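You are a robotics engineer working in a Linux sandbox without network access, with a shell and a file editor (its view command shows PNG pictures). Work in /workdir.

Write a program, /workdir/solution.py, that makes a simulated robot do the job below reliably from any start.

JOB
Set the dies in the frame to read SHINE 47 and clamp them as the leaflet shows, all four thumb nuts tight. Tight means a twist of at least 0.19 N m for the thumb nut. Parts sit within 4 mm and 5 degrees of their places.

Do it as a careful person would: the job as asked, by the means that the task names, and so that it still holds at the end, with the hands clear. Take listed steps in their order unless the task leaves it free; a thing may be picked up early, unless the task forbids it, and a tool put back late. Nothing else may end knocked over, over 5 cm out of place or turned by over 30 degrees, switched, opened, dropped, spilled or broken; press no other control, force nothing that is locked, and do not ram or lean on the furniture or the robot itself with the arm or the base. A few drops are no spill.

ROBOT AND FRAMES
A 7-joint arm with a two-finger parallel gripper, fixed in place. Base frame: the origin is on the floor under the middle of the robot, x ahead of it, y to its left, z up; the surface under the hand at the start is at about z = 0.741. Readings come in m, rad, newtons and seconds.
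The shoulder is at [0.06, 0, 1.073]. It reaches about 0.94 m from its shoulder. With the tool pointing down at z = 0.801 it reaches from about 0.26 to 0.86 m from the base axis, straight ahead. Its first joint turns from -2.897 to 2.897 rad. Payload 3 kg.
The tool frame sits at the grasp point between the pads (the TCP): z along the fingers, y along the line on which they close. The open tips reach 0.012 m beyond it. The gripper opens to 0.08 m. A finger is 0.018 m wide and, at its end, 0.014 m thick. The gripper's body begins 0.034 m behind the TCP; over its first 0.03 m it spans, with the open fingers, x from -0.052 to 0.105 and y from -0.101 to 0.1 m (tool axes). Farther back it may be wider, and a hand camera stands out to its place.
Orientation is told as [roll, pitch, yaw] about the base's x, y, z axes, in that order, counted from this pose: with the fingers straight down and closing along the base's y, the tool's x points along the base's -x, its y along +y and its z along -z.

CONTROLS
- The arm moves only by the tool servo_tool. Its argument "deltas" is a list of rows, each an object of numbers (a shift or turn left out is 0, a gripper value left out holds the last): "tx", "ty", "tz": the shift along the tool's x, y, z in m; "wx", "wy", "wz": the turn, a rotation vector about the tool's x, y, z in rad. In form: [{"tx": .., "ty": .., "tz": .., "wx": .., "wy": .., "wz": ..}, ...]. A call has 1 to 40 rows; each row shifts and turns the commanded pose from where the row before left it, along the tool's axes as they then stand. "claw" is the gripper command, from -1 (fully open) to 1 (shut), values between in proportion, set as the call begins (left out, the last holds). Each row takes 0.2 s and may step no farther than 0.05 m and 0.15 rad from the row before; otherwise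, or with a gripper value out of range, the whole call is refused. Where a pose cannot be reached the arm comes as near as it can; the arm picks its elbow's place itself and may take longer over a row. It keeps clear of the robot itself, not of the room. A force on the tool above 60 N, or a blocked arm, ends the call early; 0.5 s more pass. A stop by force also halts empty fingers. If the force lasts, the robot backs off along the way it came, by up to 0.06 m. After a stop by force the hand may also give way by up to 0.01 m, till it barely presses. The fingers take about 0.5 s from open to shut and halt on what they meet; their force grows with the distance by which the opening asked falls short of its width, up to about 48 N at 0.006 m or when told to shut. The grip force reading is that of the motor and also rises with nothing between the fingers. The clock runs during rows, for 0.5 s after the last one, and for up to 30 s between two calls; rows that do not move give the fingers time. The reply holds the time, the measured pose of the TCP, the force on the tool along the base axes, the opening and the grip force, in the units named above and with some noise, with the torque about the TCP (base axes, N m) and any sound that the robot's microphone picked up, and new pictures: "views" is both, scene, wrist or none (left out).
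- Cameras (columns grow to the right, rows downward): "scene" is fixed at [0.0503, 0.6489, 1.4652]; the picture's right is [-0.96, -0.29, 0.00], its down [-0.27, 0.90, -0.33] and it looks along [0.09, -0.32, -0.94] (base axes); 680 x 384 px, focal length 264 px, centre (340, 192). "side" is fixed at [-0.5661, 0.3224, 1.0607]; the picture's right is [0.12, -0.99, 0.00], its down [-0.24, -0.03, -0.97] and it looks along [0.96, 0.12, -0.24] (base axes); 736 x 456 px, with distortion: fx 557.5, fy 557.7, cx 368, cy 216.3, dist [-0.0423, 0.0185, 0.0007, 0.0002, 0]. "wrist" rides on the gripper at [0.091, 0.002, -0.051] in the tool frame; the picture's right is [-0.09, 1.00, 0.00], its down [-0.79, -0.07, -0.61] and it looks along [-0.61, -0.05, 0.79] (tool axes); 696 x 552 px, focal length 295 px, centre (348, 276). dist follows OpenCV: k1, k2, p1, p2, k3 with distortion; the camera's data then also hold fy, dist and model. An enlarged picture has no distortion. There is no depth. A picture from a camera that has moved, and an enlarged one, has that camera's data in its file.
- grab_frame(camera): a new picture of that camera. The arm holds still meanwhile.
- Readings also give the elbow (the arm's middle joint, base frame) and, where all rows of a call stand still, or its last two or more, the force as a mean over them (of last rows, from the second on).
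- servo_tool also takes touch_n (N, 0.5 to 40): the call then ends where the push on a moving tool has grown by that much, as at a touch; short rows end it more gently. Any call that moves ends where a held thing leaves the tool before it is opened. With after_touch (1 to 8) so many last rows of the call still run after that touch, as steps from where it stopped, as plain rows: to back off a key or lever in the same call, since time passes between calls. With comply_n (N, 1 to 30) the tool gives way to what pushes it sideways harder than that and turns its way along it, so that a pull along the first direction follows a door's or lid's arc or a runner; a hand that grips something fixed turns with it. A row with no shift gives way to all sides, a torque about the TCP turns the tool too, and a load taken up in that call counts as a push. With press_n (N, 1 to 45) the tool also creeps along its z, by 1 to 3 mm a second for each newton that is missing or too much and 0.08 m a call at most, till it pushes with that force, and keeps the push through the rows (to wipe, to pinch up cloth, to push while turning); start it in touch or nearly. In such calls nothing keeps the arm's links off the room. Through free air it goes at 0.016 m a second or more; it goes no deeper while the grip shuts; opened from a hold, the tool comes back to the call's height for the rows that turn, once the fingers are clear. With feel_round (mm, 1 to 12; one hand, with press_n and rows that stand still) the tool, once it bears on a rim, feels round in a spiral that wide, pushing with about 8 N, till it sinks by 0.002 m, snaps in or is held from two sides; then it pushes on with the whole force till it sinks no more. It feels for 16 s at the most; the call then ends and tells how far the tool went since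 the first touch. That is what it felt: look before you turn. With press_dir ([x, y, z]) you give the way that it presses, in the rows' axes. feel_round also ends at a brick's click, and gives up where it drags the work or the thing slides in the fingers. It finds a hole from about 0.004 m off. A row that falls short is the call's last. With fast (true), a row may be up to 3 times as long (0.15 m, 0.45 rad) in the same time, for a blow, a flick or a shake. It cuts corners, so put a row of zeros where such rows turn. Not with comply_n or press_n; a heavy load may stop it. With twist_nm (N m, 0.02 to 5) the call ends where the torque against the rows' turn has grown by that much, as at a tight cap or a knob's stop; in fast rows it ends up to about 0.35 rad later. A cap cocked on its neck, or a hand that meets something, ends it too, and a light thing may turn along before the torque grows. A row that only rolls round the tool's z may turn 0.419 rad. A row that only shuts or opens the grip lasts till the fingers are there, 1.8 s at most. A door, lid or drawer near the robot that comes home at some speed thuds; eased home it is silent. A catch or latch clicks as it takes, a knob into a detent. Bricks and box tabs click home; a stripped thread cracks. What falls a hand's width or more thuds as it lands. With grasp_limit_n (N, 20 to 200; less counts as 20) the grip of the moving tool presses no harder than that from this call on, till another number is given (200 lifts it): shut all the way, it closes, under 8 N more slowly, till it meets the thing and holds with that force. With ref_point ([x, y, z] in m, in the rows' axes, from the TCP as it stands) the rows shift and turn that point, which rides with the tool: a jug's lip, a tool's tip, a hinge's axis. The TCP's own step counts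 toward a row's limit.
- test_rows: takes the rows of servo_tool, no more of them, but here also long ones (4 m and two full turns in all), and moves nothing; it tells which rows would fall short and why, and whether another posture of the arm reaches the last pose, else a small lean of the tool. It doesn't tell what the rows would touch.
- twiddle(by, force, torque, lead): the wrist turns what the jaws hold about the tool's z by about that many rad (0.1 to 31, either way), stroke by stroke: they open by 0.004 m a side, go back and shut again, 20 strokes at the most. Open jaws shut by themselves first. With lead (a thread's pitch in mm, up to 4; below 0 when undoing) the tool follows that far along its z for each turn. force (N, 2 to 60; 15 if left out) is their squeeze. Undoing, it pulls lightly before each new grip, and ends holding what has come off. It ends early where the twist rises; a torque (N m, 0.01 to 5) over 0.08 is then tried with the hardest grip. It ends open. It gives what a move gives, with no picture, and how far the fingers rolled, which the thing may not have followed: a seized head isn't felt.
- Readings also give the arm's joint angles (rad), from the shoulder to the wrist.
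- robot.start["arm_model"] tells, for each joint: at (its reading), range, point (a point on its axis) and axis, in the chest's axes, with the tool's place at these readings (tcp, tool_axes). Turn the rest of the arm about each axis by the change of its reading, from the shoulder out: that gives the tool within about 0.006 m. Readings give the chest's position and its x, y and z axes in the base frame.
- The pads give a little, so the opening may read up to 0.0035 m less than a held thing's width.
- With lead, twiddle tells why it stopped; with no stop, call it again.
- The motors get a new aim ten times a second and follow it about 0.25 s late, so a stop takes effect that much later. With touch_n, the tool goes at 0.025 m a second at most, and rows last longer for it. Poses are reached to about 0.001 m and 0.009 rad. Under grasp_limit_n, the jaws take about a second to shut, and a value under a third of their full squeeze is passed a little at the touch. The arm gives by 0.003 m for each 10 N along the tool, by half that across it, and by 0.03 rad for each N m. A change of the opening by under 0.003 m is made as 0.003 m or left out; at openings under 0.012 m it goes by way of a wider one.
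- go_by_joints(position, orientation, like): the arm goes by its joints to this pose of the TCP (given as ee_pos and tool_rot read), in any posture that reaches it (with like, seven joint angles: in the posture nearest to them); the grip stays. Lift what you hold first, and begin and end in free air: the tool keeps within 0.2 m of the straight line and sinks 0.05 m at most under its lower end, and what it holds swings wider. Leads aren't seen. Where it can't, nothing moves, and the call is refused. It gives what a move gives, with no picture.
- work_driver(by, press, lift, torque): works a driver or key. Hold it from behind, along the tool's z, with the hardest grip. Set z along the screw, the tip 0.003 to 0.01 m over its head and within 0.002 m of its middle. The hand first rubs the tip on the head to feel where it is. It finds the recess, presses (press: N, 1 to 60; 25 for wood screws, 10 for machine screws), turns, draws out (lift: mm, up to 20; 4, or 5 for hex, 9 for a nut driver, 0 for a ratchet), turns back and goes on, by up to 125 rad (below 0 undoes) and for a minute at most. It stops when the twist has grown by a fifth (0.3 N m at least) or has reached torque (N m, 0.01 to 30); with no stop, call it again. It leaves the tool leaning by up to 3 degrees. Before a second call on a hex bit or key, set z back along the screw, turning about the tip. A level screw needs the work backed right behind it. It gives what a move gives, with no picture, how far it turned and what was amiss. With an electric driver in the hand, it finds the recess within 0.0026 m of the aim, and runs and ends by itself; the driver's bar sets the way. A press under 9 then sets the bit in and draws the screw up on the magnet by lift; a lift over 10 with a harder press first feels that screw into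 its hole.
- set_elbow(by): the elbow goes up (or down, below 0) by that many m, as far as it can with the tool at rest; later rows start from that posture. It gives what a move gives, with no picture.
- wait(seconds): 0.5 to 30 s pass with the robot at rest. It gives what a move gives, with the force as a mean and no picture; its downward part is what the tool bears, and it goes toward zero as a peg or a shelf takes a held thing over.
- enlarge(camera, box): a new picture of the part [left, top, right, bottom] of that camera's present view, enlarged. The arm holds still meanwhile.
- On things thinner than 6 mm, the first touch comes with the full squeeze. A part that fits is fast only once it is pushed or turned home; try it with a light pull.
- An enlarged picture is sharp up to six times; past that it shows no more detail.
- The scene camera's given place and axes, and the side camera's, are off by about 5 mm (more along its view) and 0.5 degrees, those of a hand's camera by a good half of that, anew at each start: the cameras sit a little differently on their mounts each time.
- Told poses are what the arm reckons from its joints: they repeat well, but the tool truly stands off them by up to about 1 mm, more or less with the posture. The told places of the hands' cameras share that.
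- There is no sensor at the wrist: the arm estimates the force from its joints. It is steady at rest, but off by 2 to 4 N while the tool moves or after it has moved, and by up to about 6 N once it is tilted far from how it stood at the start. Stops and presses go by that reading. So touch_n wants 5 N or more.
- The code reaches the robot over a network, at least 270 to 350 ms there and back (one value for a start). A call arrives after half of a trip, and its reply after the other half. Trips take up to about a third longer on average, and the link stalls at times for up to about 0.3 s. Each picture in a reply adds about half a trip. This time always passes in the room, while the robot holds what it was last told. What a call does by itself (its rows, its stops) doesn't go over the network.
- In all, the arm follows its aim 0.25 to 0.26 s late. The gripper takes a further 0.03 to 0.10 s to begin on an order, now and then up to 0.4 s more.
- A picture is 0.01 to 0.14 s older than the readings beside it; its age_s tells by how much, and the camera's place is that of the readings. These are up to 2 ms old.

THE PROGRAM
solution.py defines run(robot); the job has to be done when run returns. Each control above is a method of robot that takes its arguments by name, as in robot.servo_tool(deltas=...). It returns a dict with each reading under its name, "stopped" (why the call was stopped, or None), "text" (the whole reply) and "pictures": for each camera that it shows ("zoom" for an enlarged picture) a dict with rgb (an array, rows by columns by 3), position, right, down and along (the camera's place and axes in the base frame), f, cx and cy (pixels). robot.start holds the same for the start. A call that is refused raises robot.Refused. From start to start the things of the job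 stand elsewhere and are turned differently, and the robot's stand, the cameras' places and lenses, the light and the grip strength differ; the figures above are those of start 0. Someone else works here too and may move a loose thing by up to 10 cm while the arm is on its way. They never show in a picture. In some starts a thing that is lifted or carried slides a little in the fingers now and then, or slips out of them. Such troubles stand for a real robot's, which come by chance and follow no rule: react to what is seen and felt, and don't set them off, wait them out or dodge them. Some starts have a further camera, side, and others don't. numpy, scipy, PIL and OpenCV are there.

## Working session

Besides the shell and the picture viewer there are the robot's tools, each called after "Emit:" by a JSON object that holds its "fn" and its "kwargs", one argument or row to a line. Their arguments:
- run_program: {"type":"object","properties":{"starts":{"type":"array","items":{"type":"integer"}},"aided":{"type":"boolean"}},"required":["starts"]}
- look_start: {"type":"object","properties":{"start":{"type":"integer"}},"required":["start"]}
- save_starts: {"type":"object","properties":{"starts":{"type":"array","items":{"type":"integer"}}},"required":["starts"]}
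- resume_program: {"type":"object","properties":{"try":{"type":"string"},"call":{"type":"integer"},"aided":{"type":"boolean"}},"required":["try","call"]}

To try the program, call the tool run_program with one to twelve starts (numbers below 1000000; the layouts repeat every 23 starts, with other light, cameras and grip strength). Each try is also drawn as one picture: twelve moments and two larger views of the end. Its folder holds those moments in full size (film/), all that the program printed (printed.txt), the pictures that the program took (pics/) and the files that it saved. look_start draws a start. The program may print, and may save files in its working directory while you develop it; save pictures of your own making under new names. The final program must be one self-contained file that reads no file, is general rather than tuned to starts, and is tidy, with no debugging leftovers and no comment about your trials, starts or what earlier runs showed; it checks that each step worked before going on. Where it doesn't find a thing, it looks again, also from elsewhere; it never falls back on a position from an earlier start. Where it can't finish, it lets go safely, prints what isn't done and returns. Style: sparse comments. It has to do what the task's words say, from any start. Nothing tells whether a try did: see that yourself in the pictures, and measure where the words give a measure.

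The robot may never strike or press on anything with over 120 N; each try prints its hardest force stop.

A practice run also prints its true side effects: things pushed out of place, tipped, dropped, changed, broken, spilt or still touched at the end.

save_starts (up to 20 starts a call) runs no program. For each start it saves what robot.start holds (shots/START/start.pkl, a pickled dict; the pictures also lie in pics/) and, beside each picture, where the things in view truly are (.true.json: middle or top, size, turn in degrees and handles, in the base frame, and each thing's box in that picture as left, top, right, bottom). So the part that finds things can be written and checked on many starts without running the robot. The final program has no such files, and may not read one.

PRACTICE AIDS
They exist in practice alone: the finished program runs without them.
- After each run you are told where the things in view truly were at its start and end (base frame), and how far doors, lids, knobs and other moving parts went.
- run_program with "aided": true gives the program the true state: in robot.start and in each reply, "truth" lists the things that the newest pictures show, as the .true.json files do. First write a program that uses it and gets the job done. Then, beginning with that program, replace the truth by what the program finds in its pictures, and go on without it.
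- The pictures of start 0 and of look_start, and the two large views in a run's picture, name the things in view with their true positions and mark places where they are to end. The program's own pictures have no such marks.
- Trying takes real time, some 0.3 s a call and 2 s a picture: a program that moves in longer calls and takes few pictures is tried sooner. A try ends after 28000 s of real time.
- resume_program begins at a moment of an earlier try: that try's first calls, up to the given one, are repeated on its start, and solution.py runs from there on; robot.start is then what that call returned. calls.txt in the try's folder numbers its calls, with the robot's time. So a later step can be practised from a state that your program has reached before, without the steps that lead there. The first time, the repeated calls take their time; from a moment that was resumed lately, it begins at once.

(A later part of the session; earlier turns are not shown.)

```bash
cd /workdir && cat src/c_arm* src/d_bench*
```

```text
# ---------------------------------------------------------------- the arm

def upright_tool(at, yaw, pitch=0.0):
    return level(at, yaw) @ pose(turn=(0, pitch, 0)) @ FINGERS_DOWN


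def lean_and_twist(tool):
    """The tool's lean from straight down, and its yaw counted from the middle of the wrist's range."""
    lean = unit(np.array([tool[1, 2], -tool[0, 2], 0])) * np.arccos(np.clip(-tool[2, 2], -1, 1))
    return lean, wrap(yaw_of(pose(turn=-lean) @ tool @ FINGERS_DOWN) - bearing(tool[:3, 3]) - np.pi / 4)


def wrist_of(tool):
    """The middle of the wrist, from the shoulder."""
    flange = tool[:3, 3] - 0.207 * tool[:3, 2] - SHOULDER
    return flange - 0.088 * unit(flange - flange @ tool[:3, 2] * tool[:3, 2])


def overreach(tool):
    return norm(wrist_of(tool)) - 0.713


def backbend(tool):
    """The sine of the angle by which the hand is bent back from the forearm."""
    x, y, z = wrist = wrist_of(tool)
    dip = np.arccos(min(1, (norm(wrist) ** 2 + 0.0476) / (0.7856 * norm(wrist)))) + 0.212 - np.arcsin(z / norm(wrist))
    return tool[:3, 2] @ (np.sin(dip) * unit(np.array([x, y, 0])) + np.cos(dip) * UP)


def reachable(tool, slack=0.0):
    near = norm((apply(tool, [0 * UP, -0.207 * UP]) - SHOULDER)[:, :2], axis=1).min()
    return (overreach(tool) < slack and near > 0.24 - slack and backbend(tool) < 0.5 + 20 * slack
            and abs(lean_and_twist(tool)[1]) < 2.62 + 20 * slack)


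def drawn_in(tool):
    """The pose, shifted toward the robot till it is within the arm's length."""
    inward = -unit((tool[:3, 3] - SHOULDER) * (1, 1, 0))
    for _ in range(8):
        tool = pose(inward * max(0, overreach(tool) + 3 * MM)) @ tool
    return tool


def between(start, goal, step=0.04):
    """Poses on the straight way to the goal, turning the way that the wrist's range allows."""
    (lean, twist), (end_lean, end_twist) = lean_and_twist(start), lean_and_twist(goal)
    yaw = twist + bearing(start[:3, 3]) + np.pi / 4
    turn = end_twist + bearing(goal[:3, 3]) + np.pi / 4 - yaw
    shift = goal[:3, 3] - start[:3, 3]
    count = 1 + int(max(norm(shift) / step, np.hypot(turn, norm(end_lean - lean)) / 0.13))
    return [pose(start[:3, 3] + shift * t, lean + (end_lean - lean) * t) @ upright_tool((0, 0, 0), yaw + turn * t)
            for t in np.arange(1, count + 1) / count]


def through(corners, step):
    return [tool for a, b in zip(corners, corners[1:]) for tool in between(a, b, step)]


def claw_for(opening):
    return float(np.clip(1 - 2 * opening / FULL_OPENING, -1, 1))


class Arm:
    def __init__(self, robot):
        self.robot, self.reading = robot, robot.start
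        self.correction = np.eye(4)
        self.held = None
        self.trail = [(np.eye(4), self.tool)]
        self.first_view = self.look()
        self.mount = inv(self.tool) @ self.first_view.camera

    @property
    def tool(self):
        turn = Rotation.from_euler("xyz", self.reading["tool_rot"]).as_rotvec()
        return pose(self.reading["ee_pos"], turn) @ FINGERS_DOWN

    @property
    def opening(self):
        return self.reading["width"]

    @property
    def squeezing(self):
        return self.reading["finger_force"] > 10

    @property
    def joints(self):
        return self.reading["joint angles"]

    @property
    def contorted(self):
        return abs(self.joints[2]) > 1.2 or abs(self.joints[4]) > 1.7

    def look(self):
        picture = self.robot.grab_frame(camera="wrist")["pictures"]["wrist"]
        return View(picture, self.tool, self.opening, self.correction)

    def zoom(self, points):
        size = self.first_view.size
        pixels = np.clip(self.first_view.pixels(apply(inv(self.tool @ self.mount), points)), 0, size)
        half = size * np.clip(((np.ptp(pixels, axis=0) + 60) / size).max(), 0.25, 0.98) / 2
        middle = np.clip((pixels.min(0) + pixels.max(0)) / 2, half, size - half)
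        reply = self.robot.enlarge(camera="wrist", box=[int(v) for v in (*(middle - half), *(middle + half))])
        return View(reply["pictures"]["zoom"], self.tool, self.opening, self.correction)

    def aim(self):
        """The commanded pose. The motors round it, so the sum of the rows is laid onto several readings."""
        star = 0.12 * np.vstack([np.eye(3), -np.eye(3)])
        summed, read = (np.vstack([apply(place, star) for place in places]) for places in zip(*self.trail))
        turn = Rotation.align_vectors(read - read.mean(0), summed - summed.mean(0))[0].as_rotvec()
        return pose(read.mean(0), turn) @ pose(-summed.mean(0)) @ self.trail[-1][0]

    def follow(self, poses, opening=None, **options):
        if opening is not None:
            options["claw"] = claw_for(opening)
        start, gripped = self.aim(), self.opening
        steps = [inv(a) @ b for a, b in zip([start] + poses, poses)]
        rows = [dict(zip(("tx", "ty", "tz", "wx", "wy", "wz"), map(float, (*step[:3, 3], *turn_of(step)))))
                for step in steps] + [{}]
        for first in range(0, len(rows), 40):
            self.reading = self.robot.servo_tool(deltas=rows[first:first + 40], **options)
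            if stopped := self.reading["stopped"] or "":
                break
        move, (shift, turn) = inv(start) @ poses[-1], self.error(poses[-1])
        on_course = not stopped and shift < 1.3 * MM + 0.007 * norm(move[:3, 3]) and turn < 0.015
        self.trail = self.trail[-7:] * int(on_course) + [(self.trail[-1][0] @ move, self.tool)]
        if self.held and ("left the tool" in stopped or self.opening < gripped - 4 * MM):
            raise Trouble(f"the {self.held.kind} slipped out")
        if stopped and "touch_n" not in options:
            raise Trouble(stopped)

    def error(self, goal):
        off = inv(goal) @ self.tool
        return norm(off[:3, 3]), norm(turn_of(off))

    def settle(self, goal):
        for _ in range(2):
            shift, turn = self.error(goal)
            if shift > 0.8 * MM or turn > 0.007:
                self.follow(between(self.tool, goal, 0.01))
        shift, turn = self.error(goal)
        if shift > 2 * MM or turn > 0.02:
            raise Trouble("the hand fell short of its pose")

    def ease(self, goal, touch=8):
        """A gentle straight move that ends at a touch; tells whether it arrived."""
        self.follow(between(self.tool, goal, 4 * MM), touch_n=touch)
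        return self.error(goal)[0] < 2 * MM

    def rise(self, height):
        self.follow(between(self.tool, raised(self.tool, height), 0.012))

    def grip(self, opening):
        self.reading = self.robot.servo_tool(deltas=[{}] * 4, claw=claw_for(opening))

    def roll(self, angle, step):
        start = self.aim()
        self.follow([start @ level((0, 0, 0), part) for part in np.linspace(0, angle, int(abs(angle) / step) + 2)])

    def straighten(self, at):
        """Goes to a point with elbow and wrist in the arm's line; the hand has to be high up in free air."""
        heading = float(bearing(at))
        with suppress(self.robot.Refused):
            self.reading = self.robot.go_by_joints(position=at.tolist(), orientation=[0, 0, heading],
                                                   like=[heading, 0, 0, 2, 0, 1, 0])
            self.trail = [(np.eye(4), self.tool)]

    def twiddle(self, angle):
        """Screws down the nut between the fingers and unwinds the wrist.
        Tells how far the fingers turned and whether the nut felt tight."""
        wrist = self.joints[-1]
        reply = self.reading = self.robot.twiddle(by=angle, force=15, torque=TIGHT, lead=PITCH)
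        self.trail = [(np.eye(4), self.tool)]
        self.roll(wrist - self.joints[-1], 0.14)
        return reply["fingers rolled"], "twist" in (reply["stopped"] or "")

    def wring(self, angle):
        """One slow stroke with the hardest grip, which tightens further than twiddling does."""
        opening = self.opening
        self.grip(0)
        self.roll(angle, 0.015)
        self.grip(opening)


# ---------------------------------------------------------------- what lies where

class Bench:
    """The frame, the loose parts, and a map of the table round them."""

    CELL, COUNT = 4 * MM, 401
    CLUTTER_HEIGHT = 0.30

    def __init__(self, frame, views):
        self.frame, self.parts, self.snags, frame.fixed = frame, [], [], True
        self.height, self.mm = frame.place[2, 3], frame.shape.mm
        self.shapes = {kind: Shape(kind, self.mm / MM) for kind in (*GLYPHS, "spacer", "bar", "nut")}
        self.bare = self._bare_table(views)
        self._map_clutter()

    def at(self, x, y, z, yaw=0.0):
        """A pose given in the kit's mm on the frame."""
        return self.frame.place @ level(np.multiply((x, y, z), self.mm), yaw)

    def cells(self, points):
        index = np.rint(apply(inv(self.frame.place), points)[..., :2] / self.CELL).astype(int) + self.COUNT // 2
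        index = np.clip(index, 0, self.COUNT - 1)
        return index[..., 1], index[..., 0]

    def spots(self, mask):
        rows, columns = (np.argwhere(mask) - self.COUNT // 2).T * self.CELL
        return apply(self.frame.place, np.column_stack([columns, rows, 0 * rows]))

    def loose(self, kind):
        return [part for part in self.parts if part.kind == kind and not part.fixed]

    def fixed_points(self):
        return np.vstack([part.points for part in [self.frame, *self.parts] if part.fixed])

    def solid_points(self, *ignored):
        return np.vstack([part.points for part in [self.frame, *self.parts] if part not in ignored])

    def _depth(self, mask):
        return (ndimage.distance_transform_edt(mask) - ndimage.distance_transform_edt(~mask)) * self.CELL

    def _relief(self, points, width):
        heights = np.zeros((self.COUNT, self.COUNT))
        np.maximum.at(heights, self.cells(points), points[:, 2] - self.height)
        return cv2.dilate(heights, disc(width))

    def _bare_table(self, views):
        """Grows the even, dark surface outward from the frame, picture by picture."""
        bare = np.zeros((self.COUNT, self.COUNT), bool)
        ring, ground = abs(self._depth(self._relief(self.frame.points, 3) == 0) - 0.03) < 0.02, self.spots(~bare)
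        for view in sorted(views, key=lambda v: norm(v.camera[:3, 3] - self.frame.centre)):
            top, _ = view.from_above(np.log(view.rgb + 12), self.frame.place, self.CELL, self.COUNT)
            rough = np.max([ndimage.gaussian_gradient_magnitude(colour, 1) for colour in cv2.split(top)], axis=0)
            shown = view.shows(apply(inv(view.camera), ground)).reshape(bare.shape)
            labels = ndimage.label(ndimage.binary_opening(shown & (rough < 0.06), disc(3)))[0]
            seeds = (bare | ring) & (labels > 0)
            for label in np.flatnonzero(np.bincount(labels[seeds]) > 60):
                if abs(np.median(top[labels == label], axis=0) - np.median(top[seeds], axis=0)).max() < 0.4:
                    bare |= labels == label
        return bare

    def _map_clutter(self):
        """What is neither table nor a known part counts as tall, except on the robot's own side."""
        self.bare |= self._relief(self.solid_points(), 5) > 0
        free = cv2.morphologyEx(cv2.dilate(np.uint8(self.bare), disc(3)), cv2.MORPH_CLOSE, disc(13))
        front = np.int32(np.argwhere(free[:self.COUNT // 2])[:, ::-1])
        self.inland = self._depth(cv2.fillConvexPoly(free, cv2.convexHull(front), 1) > 0)
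        robot = np.column_stack(self.cells(SHOULDER + 0.4 * compass(16)))[:, ::-1]
        cv2.fillConvexPoly(free, cv2.convexHull(np.int32(np.vstack([front, front - (0, 40), robot]))), 1)
        broad = cv2.dilate(cv2.morphologyEx(1 - free, cv2.MORPH_OPEN, np.ones((41, 41))), disc(15)) > 0
        self.off_leaflet, self.off_clutter = self._depth((free > 0) | ~broad), self._depth((free > 0) | broad)

    def room(self, points):
        """How far the points keep from clutter and from the leaflet, which leans back."""
        heights = points[:, 2] - self.height
        low = heights < self.CLUTTER_HEIGHT
        here = self.cells(points[low])
        ahead = self.cells(points[low] - 0.45 * np.outer(heights[low], self.frame.place[:3, 1]))
        leaflet = np.maximum(self.off_leaflet[here], self.off_leaflet[ahead])
        return np.minimum(leaflet, self.off_clutter[here] - 0.015).min(initial=1.0)

    def clearance(self, place, boxes, obstacles):
        """The gap from boxes at a pose to the obstacle points."""
        local = apply(inv(place), obstacles)
        local = local[((local > boxes.min((0, 1)) - 0.02) & (local < boxes.max((0, 1)) + 0.02)).all(1)]
        return gap(local, boxes).min(initial=0.02)

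    def route(self, start, goal, opening, held):
        """Poses that lead over the parts and round the clutter."""
        body = hand_points(opening)
        if held:
            body = np.vstack([body, held.points])
        relief = self._relief(self.solid_points(), 9) + self.height + 8 * MM

        def turned_as(tool, at):
            return pose(at - tool[:3, 3]) @ tool

        hub = self.at(0, -50, 0)[:3, 3]
        detours = ([], [turned_as(start, goal[:3, 3])], [turned_as(goal, start[:3, 3])],
                   [turned_as(start, hub), turned_as(goal, hub)])
        wanted = min(0.01, self.room(apply(start, body)), self.room(apply(goal, body))) - 5 * MM
        for floor, detour in product((0, self.height + self.CLUTTER_HEIGHT + 0.04), detours):
            corners = [start, *detour, goal]
            for tool in through(corners, 0.012):
                swept = apply(tool, body)
                floor = max(floor, tool[2, 3] + (relief[self.cells(swept)] - swept[:, 2]).max())
            corners = [drawn_in(raised(corner, max(0, floor - corner[2, 3]))) for corner in corners]
            way = through(corners, 0.012)
            if all(reachable(tool, 2 * MM) and self.room(apply(tool, body)) > wanted for tool in way):
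                break
        return through([start, *corners, goal], 0.025 if held else 0.04)

    def support(self, part, obstacles):
        """The plane on which a part would come to rest, as a pose under its middle."""
        axes = level((*part.centre[:2], self.height), yaw_of(part.place))
        half = abs(apply(inv(axes), part.points)).max(0)[:2] - 3 * MM
        under = apply(inv(axes), part.off_holes(obstacles))
        under = np.vstack([under[(abs(under[:, :2]) < half).all(1)], np.sign(compass(4, 0.5)) * (*half, 0)])
        slope_x, slope_y, height = linprog(UP, under * (-1, -1, 0) - UP, -under[:, 2], bounds=(-0.45, 0.45)).x
        return axes @ pose(height * UP, np.arctan([slope_y, -slope_x, 0]))

    def fitted(self, part, view, shift, reaches=CLOSE):
        """The part fitted to a picture. It lies level on some face, unless it rests or leans on another."""
        def laid_on(plane):
            guesses = [part.shape.lying(plane @ level(0 * UP, yaw), roll) for yaw, roll in rests]
            guesses.sort(key=lambda guess: round(-guess.place[:3, 2] @ part.place[:3, 2], 6))
            return best_of(refine(guess, view, plane, shift, (0, 0, 0.1), reaches) for guess in guesses)

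        def unless_sunk(seen):
            if self.support(seen, np.vstack([other.points for other in others if other.fixed]))[2, 3] > seen.centre[2]:
                seen.score = 0.0
            return seen

        others = [other for other in (self.frame, *self.parts)
                  if other is not part and (other.fixed or not other.overlaps(part))]
        view.screens = [other for other in others if other.fixed or norm(other.centre - part.centre) < 0.12]
        obstacles = np.vstack([other.points for other in others])
        axes = level((*part.centre[:2], part.points[:, 2].min()), yaw_of(part.place))
        for ledge in self.height + np.array([0, POCKET_FLOOR, RAIL_TOP]) * self.mm:
            if abs(axes[2, 3] - ledge) < 3.5 * MM:
                axes[2, 3] = ledge
        rests = part.shape.rests
        if not part.toppled and (reaches == WIDE or part.kind in GLYPHS):
            rests = [(yaw, roll) for yaw, roll in rests if not roll]
        usual = laid_on(axes)
        extent = abs(apply(inv(axes), part.points)).max(0) + (5 * MM, 5 * MM, 0.1)
        if self.clearance(axes, np.array([[-extent, extent]]), obstacles) > 0:
            return usual
        plane = self.support(part, obstacles)
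        if abs(plane[2, 3] - axes[2, 3]) > 3 * MM:
            usual = best_of([laid_on(plane), unless_sunk(usual)])
        turn = (0.05, 0.01, 0.05) if part.kind == "bar" else (0.12, 0.12, 0.05)
        guesses = [part, *(usual.moved(axes, 3 * MM * UP, way * turn) for way in compass(4))]
        leaning = best_of(refine(guess, view, axes, (3, 3, 4), turn, reaches) for guess in guesses)
        return likelier(usual, unless_sunk(leaning), 3.5 * MM)

    def update(self, view, centre, radius, wanted=None):
        """Brings the list of parts up to date with a picture. A wanted kind is also sought tipped or toppled."""
        def gone(part):
            if part.fixed or norm((part.centre - centre)[:2]) > radius - 0.04 or not view.shows_all(part):
                return False
            return refine(part, view, part.place, (0.2, 0.2, 0.2), reaches=(2,)).score < 0.65

        self.parts, table = [part for part in self.parts if not gone(part)], pose((*centre[:2], self.height))
        for kinds in (["bar"], ["nut"], GLYPHS, ["spacer"]):
            for part in self._detect(view, [self.shapes[kind].patterns[0] for kind in kinds], table, radius):
                if part.kind == wanted or part.score > 0.82 or part.place[2, 3] < self.height + 2 * MM:
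                    self._admit(part)
        for pattern in self.shapes[wanted].patterns if wanted else ():
            if wanted == "bar" or all(part.score < 0.82 for part in self.loose(wanted)):
                for part in self._detect(view, [pattern], table, radius, thorough=True):
                    self._admit(part)
        self._map_clutter()

    def _detect(self, view, patterns, table, radius, thorough=False):
        """New parts that show one of the patterns, be they on the table or higher up in the line of sight."""
        def in_sight(part, height):
            return part.moved(table, ray / ray[2] * (self.height + height - part.points[:, 2].min()))

        least = 0.74 if len(patterns) > 1 else 0.52 if thorough and not patterns[0].roll else 0.65
        dies = {*GLYPHS, "spacer"} if thorough else set()
        may_be_stacked = thorough and patterns[0] is self.shapes["bar"].patterns[0]
        for hit in match_patterns(view, patterns, table, radius, least):
            if self.inland[self.cells(hit.centre)] < -0.045 or not view.shows_all(hit):
                continue
            if hit.kind == "nut" and not view.looks_brassy(hit):
                continue
            face = level((*hit.centre[:2], self.height + patterns[0].height), yaw_of(hit.place))
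            ray = view.camera[:3, 3] - face[:3, 3]
            lifted = [in_sight(hit, height * MM) for height in (9, 18, 29)]
            known = [old for old in self.parts if old.kind == hit.kind
                     and (old.fixed or old.score > 0.82 and not may_be_stacked)]
            known += [old for old in self.parts if old.kind != hit.kind and {old.kind, hit.kind} <= dies]
            if any(old.overlaps(part) for old, part in product(known, [hit, *lifted])):
                continue
            itself = [old for old in self.loose(hit.kind) if old.overlaps(hit) and not may_be_stacked]
            guesses, obstacles = [hit], self.solid_points(*itself)
            rails = obstacles[obstacles[:, 2] < self.height + (RAIL_TOP + 1) * self.mm]
            for plane in [self.support(part, obstacles) for part in lifted] + [self.support(lifted[1], rails)]:
                if plane[2, 3] > self.height + 3 * MM:
                    near = [guess for guess in match_patterns(view, patterns, plane, 0.025, least)
                            if norm(guess.centre - plane[:3, 3]) < 0.045]
                    guesses += [guess for guess in near[:1]
                                if all(norm(guess.centre - other.centre) > 2 * MM for other in guesses)]
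            guesses.sort(key=lambda guess: -guess.score)
            for turn in patterns[0].variants if thorough else ():
                guesses.append(in_sight(Part(hit.shape, face @ pose(turn=turn) @ inv(face) @ hit.place), 0))
            part = best_of(self.fitted(guess, view, (5, 5, 0.5), WIDE) for guess in guesses)
            if part.score > (0.5 if part.kind == "spacer" else 0.66):
                yield Part(part.shape, part.place, (hit.score + part.score) / 2)

    def _admit(self, part):
        """Lists a part in place of less likely ones at its spot. Of a die's face the newest reading counts."""
        def gives_way(old):
            if old.fixed or part.toppled and not old.toppled:
                return False
            return old.score < part.score or not part.toppled and {old.kind, part.kind} <= set(GLYPHS)

        rivals = [old for old in self.parts if old.overlaps(part)]
        if all(map(gives_way, rivals)):
            self.parts = [old for old in self.parts if old not in rivals] + [part]
```

```bash
cd /workdir && cat src/e_grasp* src/f_survey*
```

```text
# ---------------------------------------------------------------- grasps

# hold is the tool's pose on the held part; skew is how the fingers stand to it before they square it up.
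Grasp = namedtuple("Grasp", "cost hold width opening final skew", defaults=(None, 0, 0, False, np.eye(4)))
ENDS, SIDES = (0, np.pi), (-np.pi / 2, np.pi / 2)
ALONG_BAR = range(-150, 151, 30)
STEEPEST = 1.1


@cache
def upright_holds(shape):
    """Ways to hold a part, the preferred first. Only a final one can put it into the frame."""
    if shape.kind == "nut":
        ways = [(0, yaw, NUT_WIDTH, (0, 0, 7), 0) for yaw in np.arange(24) * np.pi / 12]
    elif shape.kind == "bar":
        ways = [(10 + abs(y) / 50 if y else 0, yaw, 20, (0, y, 3.5), 0) for yaw, y in product(SIDES, ALONG_BAR)]
    else:
        ways = [(0, yaw, 62, (0, 0, 11), 0) for yaw in ENDS]
        ways += [(7.5 + abs(y) / 4 + z / 2 + 15 * abs(skew), yaw, shape.width, (0, y, z), skew)
                 for yaw, y, z, skew in product(SIDES, (0, -11, 11, -22, 22), (5, 9), (0, -0.4, 0.4))]
    options = []
    for (cost, yaw, width, tips, skew), pitch in product(ways, np.arange(-7, 8) * 0.13):
        final = cost == 0 and abs(pitch) < (0.1 if shape.kind in ("nut", "bar") else 0.2)
        tips = np.multiply(tips, shape.mm) + 9 * MM * abs(np.sin(pitch)) * UP
        hold, width = upright_tool(tips, yaw, pitch) @ pose((0, 0, -FINGER_TIP)), width * shape.mm
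        options.append(Grasp(max(cost, 0 if final else 10) + 22 * abs(pitch), hold, width, width + 0.028 * abs(skew),
                             final, level(tips, skew) @ pose(-tips)))
    return sorted(options, key=lambda option: option.cost)


def lean_to_set_down(held):
    """The tool's pitch that brings a held part as near upright as the table lets the hand.
    A die that would be left standing on end stays face down, and a bar stays on its edge."""
    if abs(held.place[1, 2]) > 0.7:
        return 0.0
    hand, wanted = hand_points(0.05), np.arctan2(held.place[0, 2], -held.place[2, 2])
    for pitch in np.linspace(np.clip(wanted, -STEEPEST, STEEPEST), 0, 24):
        up = np.array([np.sin(pitch), 0, -np.cos(pitch)])
        if (hand @ up + 0.04 * hand[:, 2]).min() > (held.points @ up).min() + 2 * MM:
            break
    on_end = held.kind != "nut" and abs(held.place[1, 0]) > 0.7 and abs(wanted - pitch) > 1.2
    return wrap(wanted - np.pi) if on_end else pitch


@cache
def righting_holds(shape, up):
    """Ways to hold a part whose direction `up` points upward, first those that leave it most nearly upright."""
    if shape.kind == "nut":
        ways = [(yaw, NUT_WIDTH, (0, 0, z)) for yaw in np.arange(12) * np.pi / 6 for z in (12, 9.5)]
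    else:
        ways = [(yaw, 62, (x, 0, 15)) for yaw in ENDS for x in (0, -9, 9)]
        ways += [(yaw, shape.width, (0, y, 5)) for yaw in SIDES for y in (0, -32, 32)]
    options = []
    for (yaw, width, spot), pitch, aside in product(ways, np.arange(-36, 36) * np.pi / 36, (0, -5.5, 5.5)):
        hold = upright_tool(np.multiply(spot, shape.mm), yaw, pitch) @ pose((aside * MM, 0, -8 * MM))
        if -hold[:3, 2] @ up > np.cos(STEEPEST) and abs(hold[:3, 1] @ up) < 0.4:
            held = Part(shape, inv(hold))
            left = tilt_of(upright_tool((0, 0, 0), 0, lean_to_set_down(held)) @ held.place)
            if (apply(hold, hand_points(0.05)) @ up).min() > (shape.points @ up).min():
                cost = 12 + 30 * max(left, 0.15) + abs(aside) / 5 + abs(spot[1]) / 50 + 2 * hold[:3, 2] @ up
                options.append(Grasp(cost, hold, width * shape.mm, width * shape.mm))
    return sorted(options, key=lambda option: option.cost)


def edgewise_holds(shape):
    """Ways to hold a bar that stands on its edge."""
    middle, width = pose(shape.middle, (0, -np.pi / 2, 0)), BAR_HEIGHT * shape.mm
    return [Grasp(10 + abs(y) / 50, middle @ upright_tool((0, y * shape.mm, FINGER_TIP + 3 * MM), yaw), width, width)
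            for y, yaw in product(sorted(ALONG_BAR, key=abs), SIDES)]


def holds(part):
    if part.toppled and part.kind == "bar":
        return edgewise_holds(part.shape)
    if part.toppled:
        return righting_holds(part.shape, tuple(part.place[2, :3].round(2)))
    return upright_holds(part.shape)


def awkwardness(bench, tool, opening, obstacles):
    """A cost for working with the hand at this pose; infinite where it cannot."""
    if not (reachable(tool) and reachable(raised(tool, 0.04))):
        return np.inf
    points = apply(tool, hand_points(opening))
    clear = min(points[:, 2].min() - bench.height,
                *(bench.clearance(raised(tool, up), hand_boxes(opening), obstacles) for up in (0, 0.012)))
    if clear < 0.5 * MM:
        return np.inf
    snags = sum(norm((snag - tool)[:3, 3]) < 5 * MM and norm(turn_of(inv(snag) @ tool)) < 0.1 for snag in bench.snags)
    return (max(0, 3 - clear / MM) ** 2 + 0.6 * max(0, 8 - bench.room(points) / MM)
            + 0.15 * lean_and_twist(tool)[1] ** 2 + 6 * snags)


def tools_for(target, shape, in_hand):
    """The tool poses that put a held part on its target."""
    period = np.pi / 6 if shape.kind == "nut" else shape.period
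    return [target @ level((0, 0, 0), yaw) @ inv(in_hand) for yaw in np.arange(0, 6.2, period)]


def plan_grasp(bench, part, target, obstacles, limit=np.inf):
    best = Grasp(np.inf)
    if part.toppled:
        obstacles = np.vstack([obstacles, part.points])
    for grasp in holds(part):
        if grasp.cost >= min(best.cost, limit):
            break
        if grasp.final and not any(map(reachable, tools_for(target, part.shape, inv(grasp.hold)))):
            grasp = grasp._replace(cost=grasp.cost + 10, final=False)
        for spare, extra in ((13 * MM, 0), (6 * MM, 2), (3.5 * MM, 7)):
            opening = min(FULL_OPENING, grasp.opening + spare)
            cost = grasp.cost + extra + awkwardness(bench, part.place @ grasp.skew @ grasp.hold, opening, obstacles)
            if cost < min(best.cost, limit):
                best = grasp._replace(cost=cost, opening=opening)
    return best


def plan_set_down(bench, held, tool, opening, target, dragging):
    """A tool pose that leaves the held part on free table, where it can best be taken again."""
    now, obstacles = apply(tool, held.centre), bench.solid_points()
    release = upright_tool((0, 0, 0), yaw_of(tool), lean_to_set_down(held))
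    release[:3, 3] -= (*apply(release, held.centre)[:2], apply(release, held.points)[:, 2].min())
    resting = Part(held.shape, release @ held.place).settled()
    step, turns = (0.01, (0, -0.1, 0.1)) if dragging else (0.03, np.arange(-3, 5) * np.pi / 4)
    moves = product(np.arange(-12, 13) * step, np.arange(-12, 13) * step, turns)
    best, least, easiest = None, np.inf, holds(resting)[0].cost
    for effort, x, y, turn in sorted((20 * np.hypot(x, y) + abs(turn), x, y, turn) for x, y, turn in moves):
        if effort >= least:
            break
        spot = level((now[0] + x, now[1] + y, bench.height), turn)
        goal, part = spot @ release, Part(held.shape, spot @ resting.place)
        if not reachable(goal) or bench.inland[bench.cells(part.points[::7])].min() < 0.015 + 0.06 * part.toppled:
            continue
        if bench.clearance(part.place, part.shape.boxes, obstacles) < 0.012:
            continue
        if dragging and min(bench.clearance(way @ held.place, part.shape.boxes, obstacles)
                            for way in between(tool, goal, 0.01)) < 0:
            continue
        cost = effort + awkwardness(bench, goal, opening + 0.01, obstacles)
        if cost < least:
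            cost += plan_grasp(bench, part, target, obstacles, easiest + min(9, least - cost)).cost - easiest
        if cost < least:
            best, least = goal, cost
    return best


def plan_push(bench, part, target):
    """Start and end for shut fingers that push a hemmed-in part along till it can be gripped."""
    obstacles, easiest, best, least = bench.solid_points(part), holds(part)[0].cost, None, np.inf
    for angle in yaw_of(part.place) + np.radians(range(-90, 270, {"bar": 180, "nut": 30}.get(part.kind, 90))):
        way = level((0, 0, 0), angle)[:3, 0]
        behind = part.centre + way * (((part.points - part.centre) @ way).min() - 0.02)
        behind[2] = part.points[:, 2].min() + FINGER_TIP + 4 * MM
        starts = [upright_tool(behind, angle + yaw) for yaw in SIDES + ENDS]
        effort, start = min(((awkwardness(bench, tool, 0, obstacles), tool) for tool in starts), key=itemgetter(0))
        for length in np.arange(0.02, 0.26, 0.015):
            pushed, end = part.moved(np.eye(4), way * length), pose(way * (length + 8 * MM)) @ start
            if effort >= least or not reachable(end) or bench.inland[bench.cells(pushed.centre)] < 0.02:
                break
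            effort += 2 + 30 * (bench.clearance(pushed.place, part.shape.boxes, obstacles) < 0)
            effort += 30 * (bench.room(apply(end, hand_points(0))) < 0)
            cost = effort + plan_grasp(bench, pushed, target, obstacles, easiest + 16).cost - easiest
            if cost < least:
                best, least = (start, end), cost
    if best is None:
        raise Trouble(f"no way to grip or free the {part.kind}")
    return best


# ---------------------------------------------------------------- first look round

# Over the frame: x, y and height in m, yaw and pitch in degrees.
CALIBRATION_POSES = (
    (-0.2, 0, 0.22, 0, 0), (-0.14, 0, 0.075, 0, 0), (0, 0, 0.075, 0, 0), (0.1, 0, 0.075, 0, 0),
    (0.1, 0, 0.14, 0, 25), (0.13, -0.02, 0.09, 45, 0), (0.13, 0, 0.075, 90, 0), (0, 0, 0.22, 90, 0),
    (0, -0.1, 0.14, 90, -20), (0, 0.03, 0.16, 90, 20), (-0.13, 0, 0.075, 90, 0), (-0.13, -0.02, 0.09, 135, 0),
    (-0.1, 0, 0.14, 180, 25), (-0.1, 0, 0.075, 180, 0), (0, 0, 0.075, 180, 0), (0.14, 0, 0.075, 180, 0),
    (0.2, 0, 0.22, 180, 0))


def sweep(arm, radius):
    """Looks down from high up, from the hand's own bearing outward, till the frame's surroundings are seen."""
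    bearings = list(bearing(arm.tool[:3, 3]) + 0.42 * np.arange(-7, 8))
    middle, frame, sights = bearings[7] - 0.1, None, []
    arm.rise(max(0, ROUGH_TABLE_HEIGHT + 0.38 - arm.tool[2, 3]))
    while bearings := sorted((b for b in bearings if abs(b) < 2.5), key=lambda b: abs(b - middle)):
        heading = bearings.pop(0)
        if frame and abs(heading - middle) > 1.1:
            break
        ground = level((*SHOULDER[:2], ROUGH_TABLE_HEIGHT), heading)
        arm.follow(between(arm.tool, ground @ upright_tool((radius, 0, 0.38), 0, 0.26)))
        view, centre = arm.look(), apply(ground, (radius + 0.07, 0, 0))
        sights.append((view, centre))
        for place, scale in frame_candidates(view, centre):
            found, _ = fit_frame([view], place, scale, (14, 10, 7, 5, 3))
            found.score -= abs(np.log(found.shape.mm / MM)) ** 2 * 8
            if found.score > (frame.score if frame else 0.85) and norm((found.centre - SHOULDER)[:2]) < 0.82:
                frame, middle = found, bearing(found.centre)
    return frame, sights


def calibrate(arm, frame, far_views):
    """Looks at the frame from many sides. Gives the frame and the error in the camera's mounting."""
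    frame, _ = fit_frame(far_views, frame.place, frame.shape.mm / MM, (10, 7, 5, 3), free_mount=True)
    views = []
    for *at, yaw, pitch in CALIBRATION_POSES:
        tool = frame.place @ upright_tool(at, *np.radians([yaw, pitch]))
        if reachable(tool):
            arm.follow(between(arm.tool, tool))
            views.append(arm.look())
    reaches = (10, 7, 5, 3, 2, 1.5, 1, 0.7, 0.7)
    return fit_frame(views + far_views, frame.place, frame.shape.mm / MM, reaches, free_mount=True)


def survey(arm):
    """Finds the frame, calibrates the wrist camera on it, and maps the table."""
    for radius in (0.51, 0.58, 0.44):
        frame, sights = sweep(arm, radius)
        views = [view for view, _ in sights]
        if frame:
            frame, correction = calibrate(arm, frame, views)
            if frame.score > 0.75:
                break
    else:
        raise Trouble("the frame is not to be found")
    arm.correction, arm.mount = correction, arm.mount @ correction
    for view in views:
        view.camera = view.camera @ correction
    bench = Bench(frame, views)
    for view, centre in sights:
        bench.update(view, centre, 0.36)
    return bench
```

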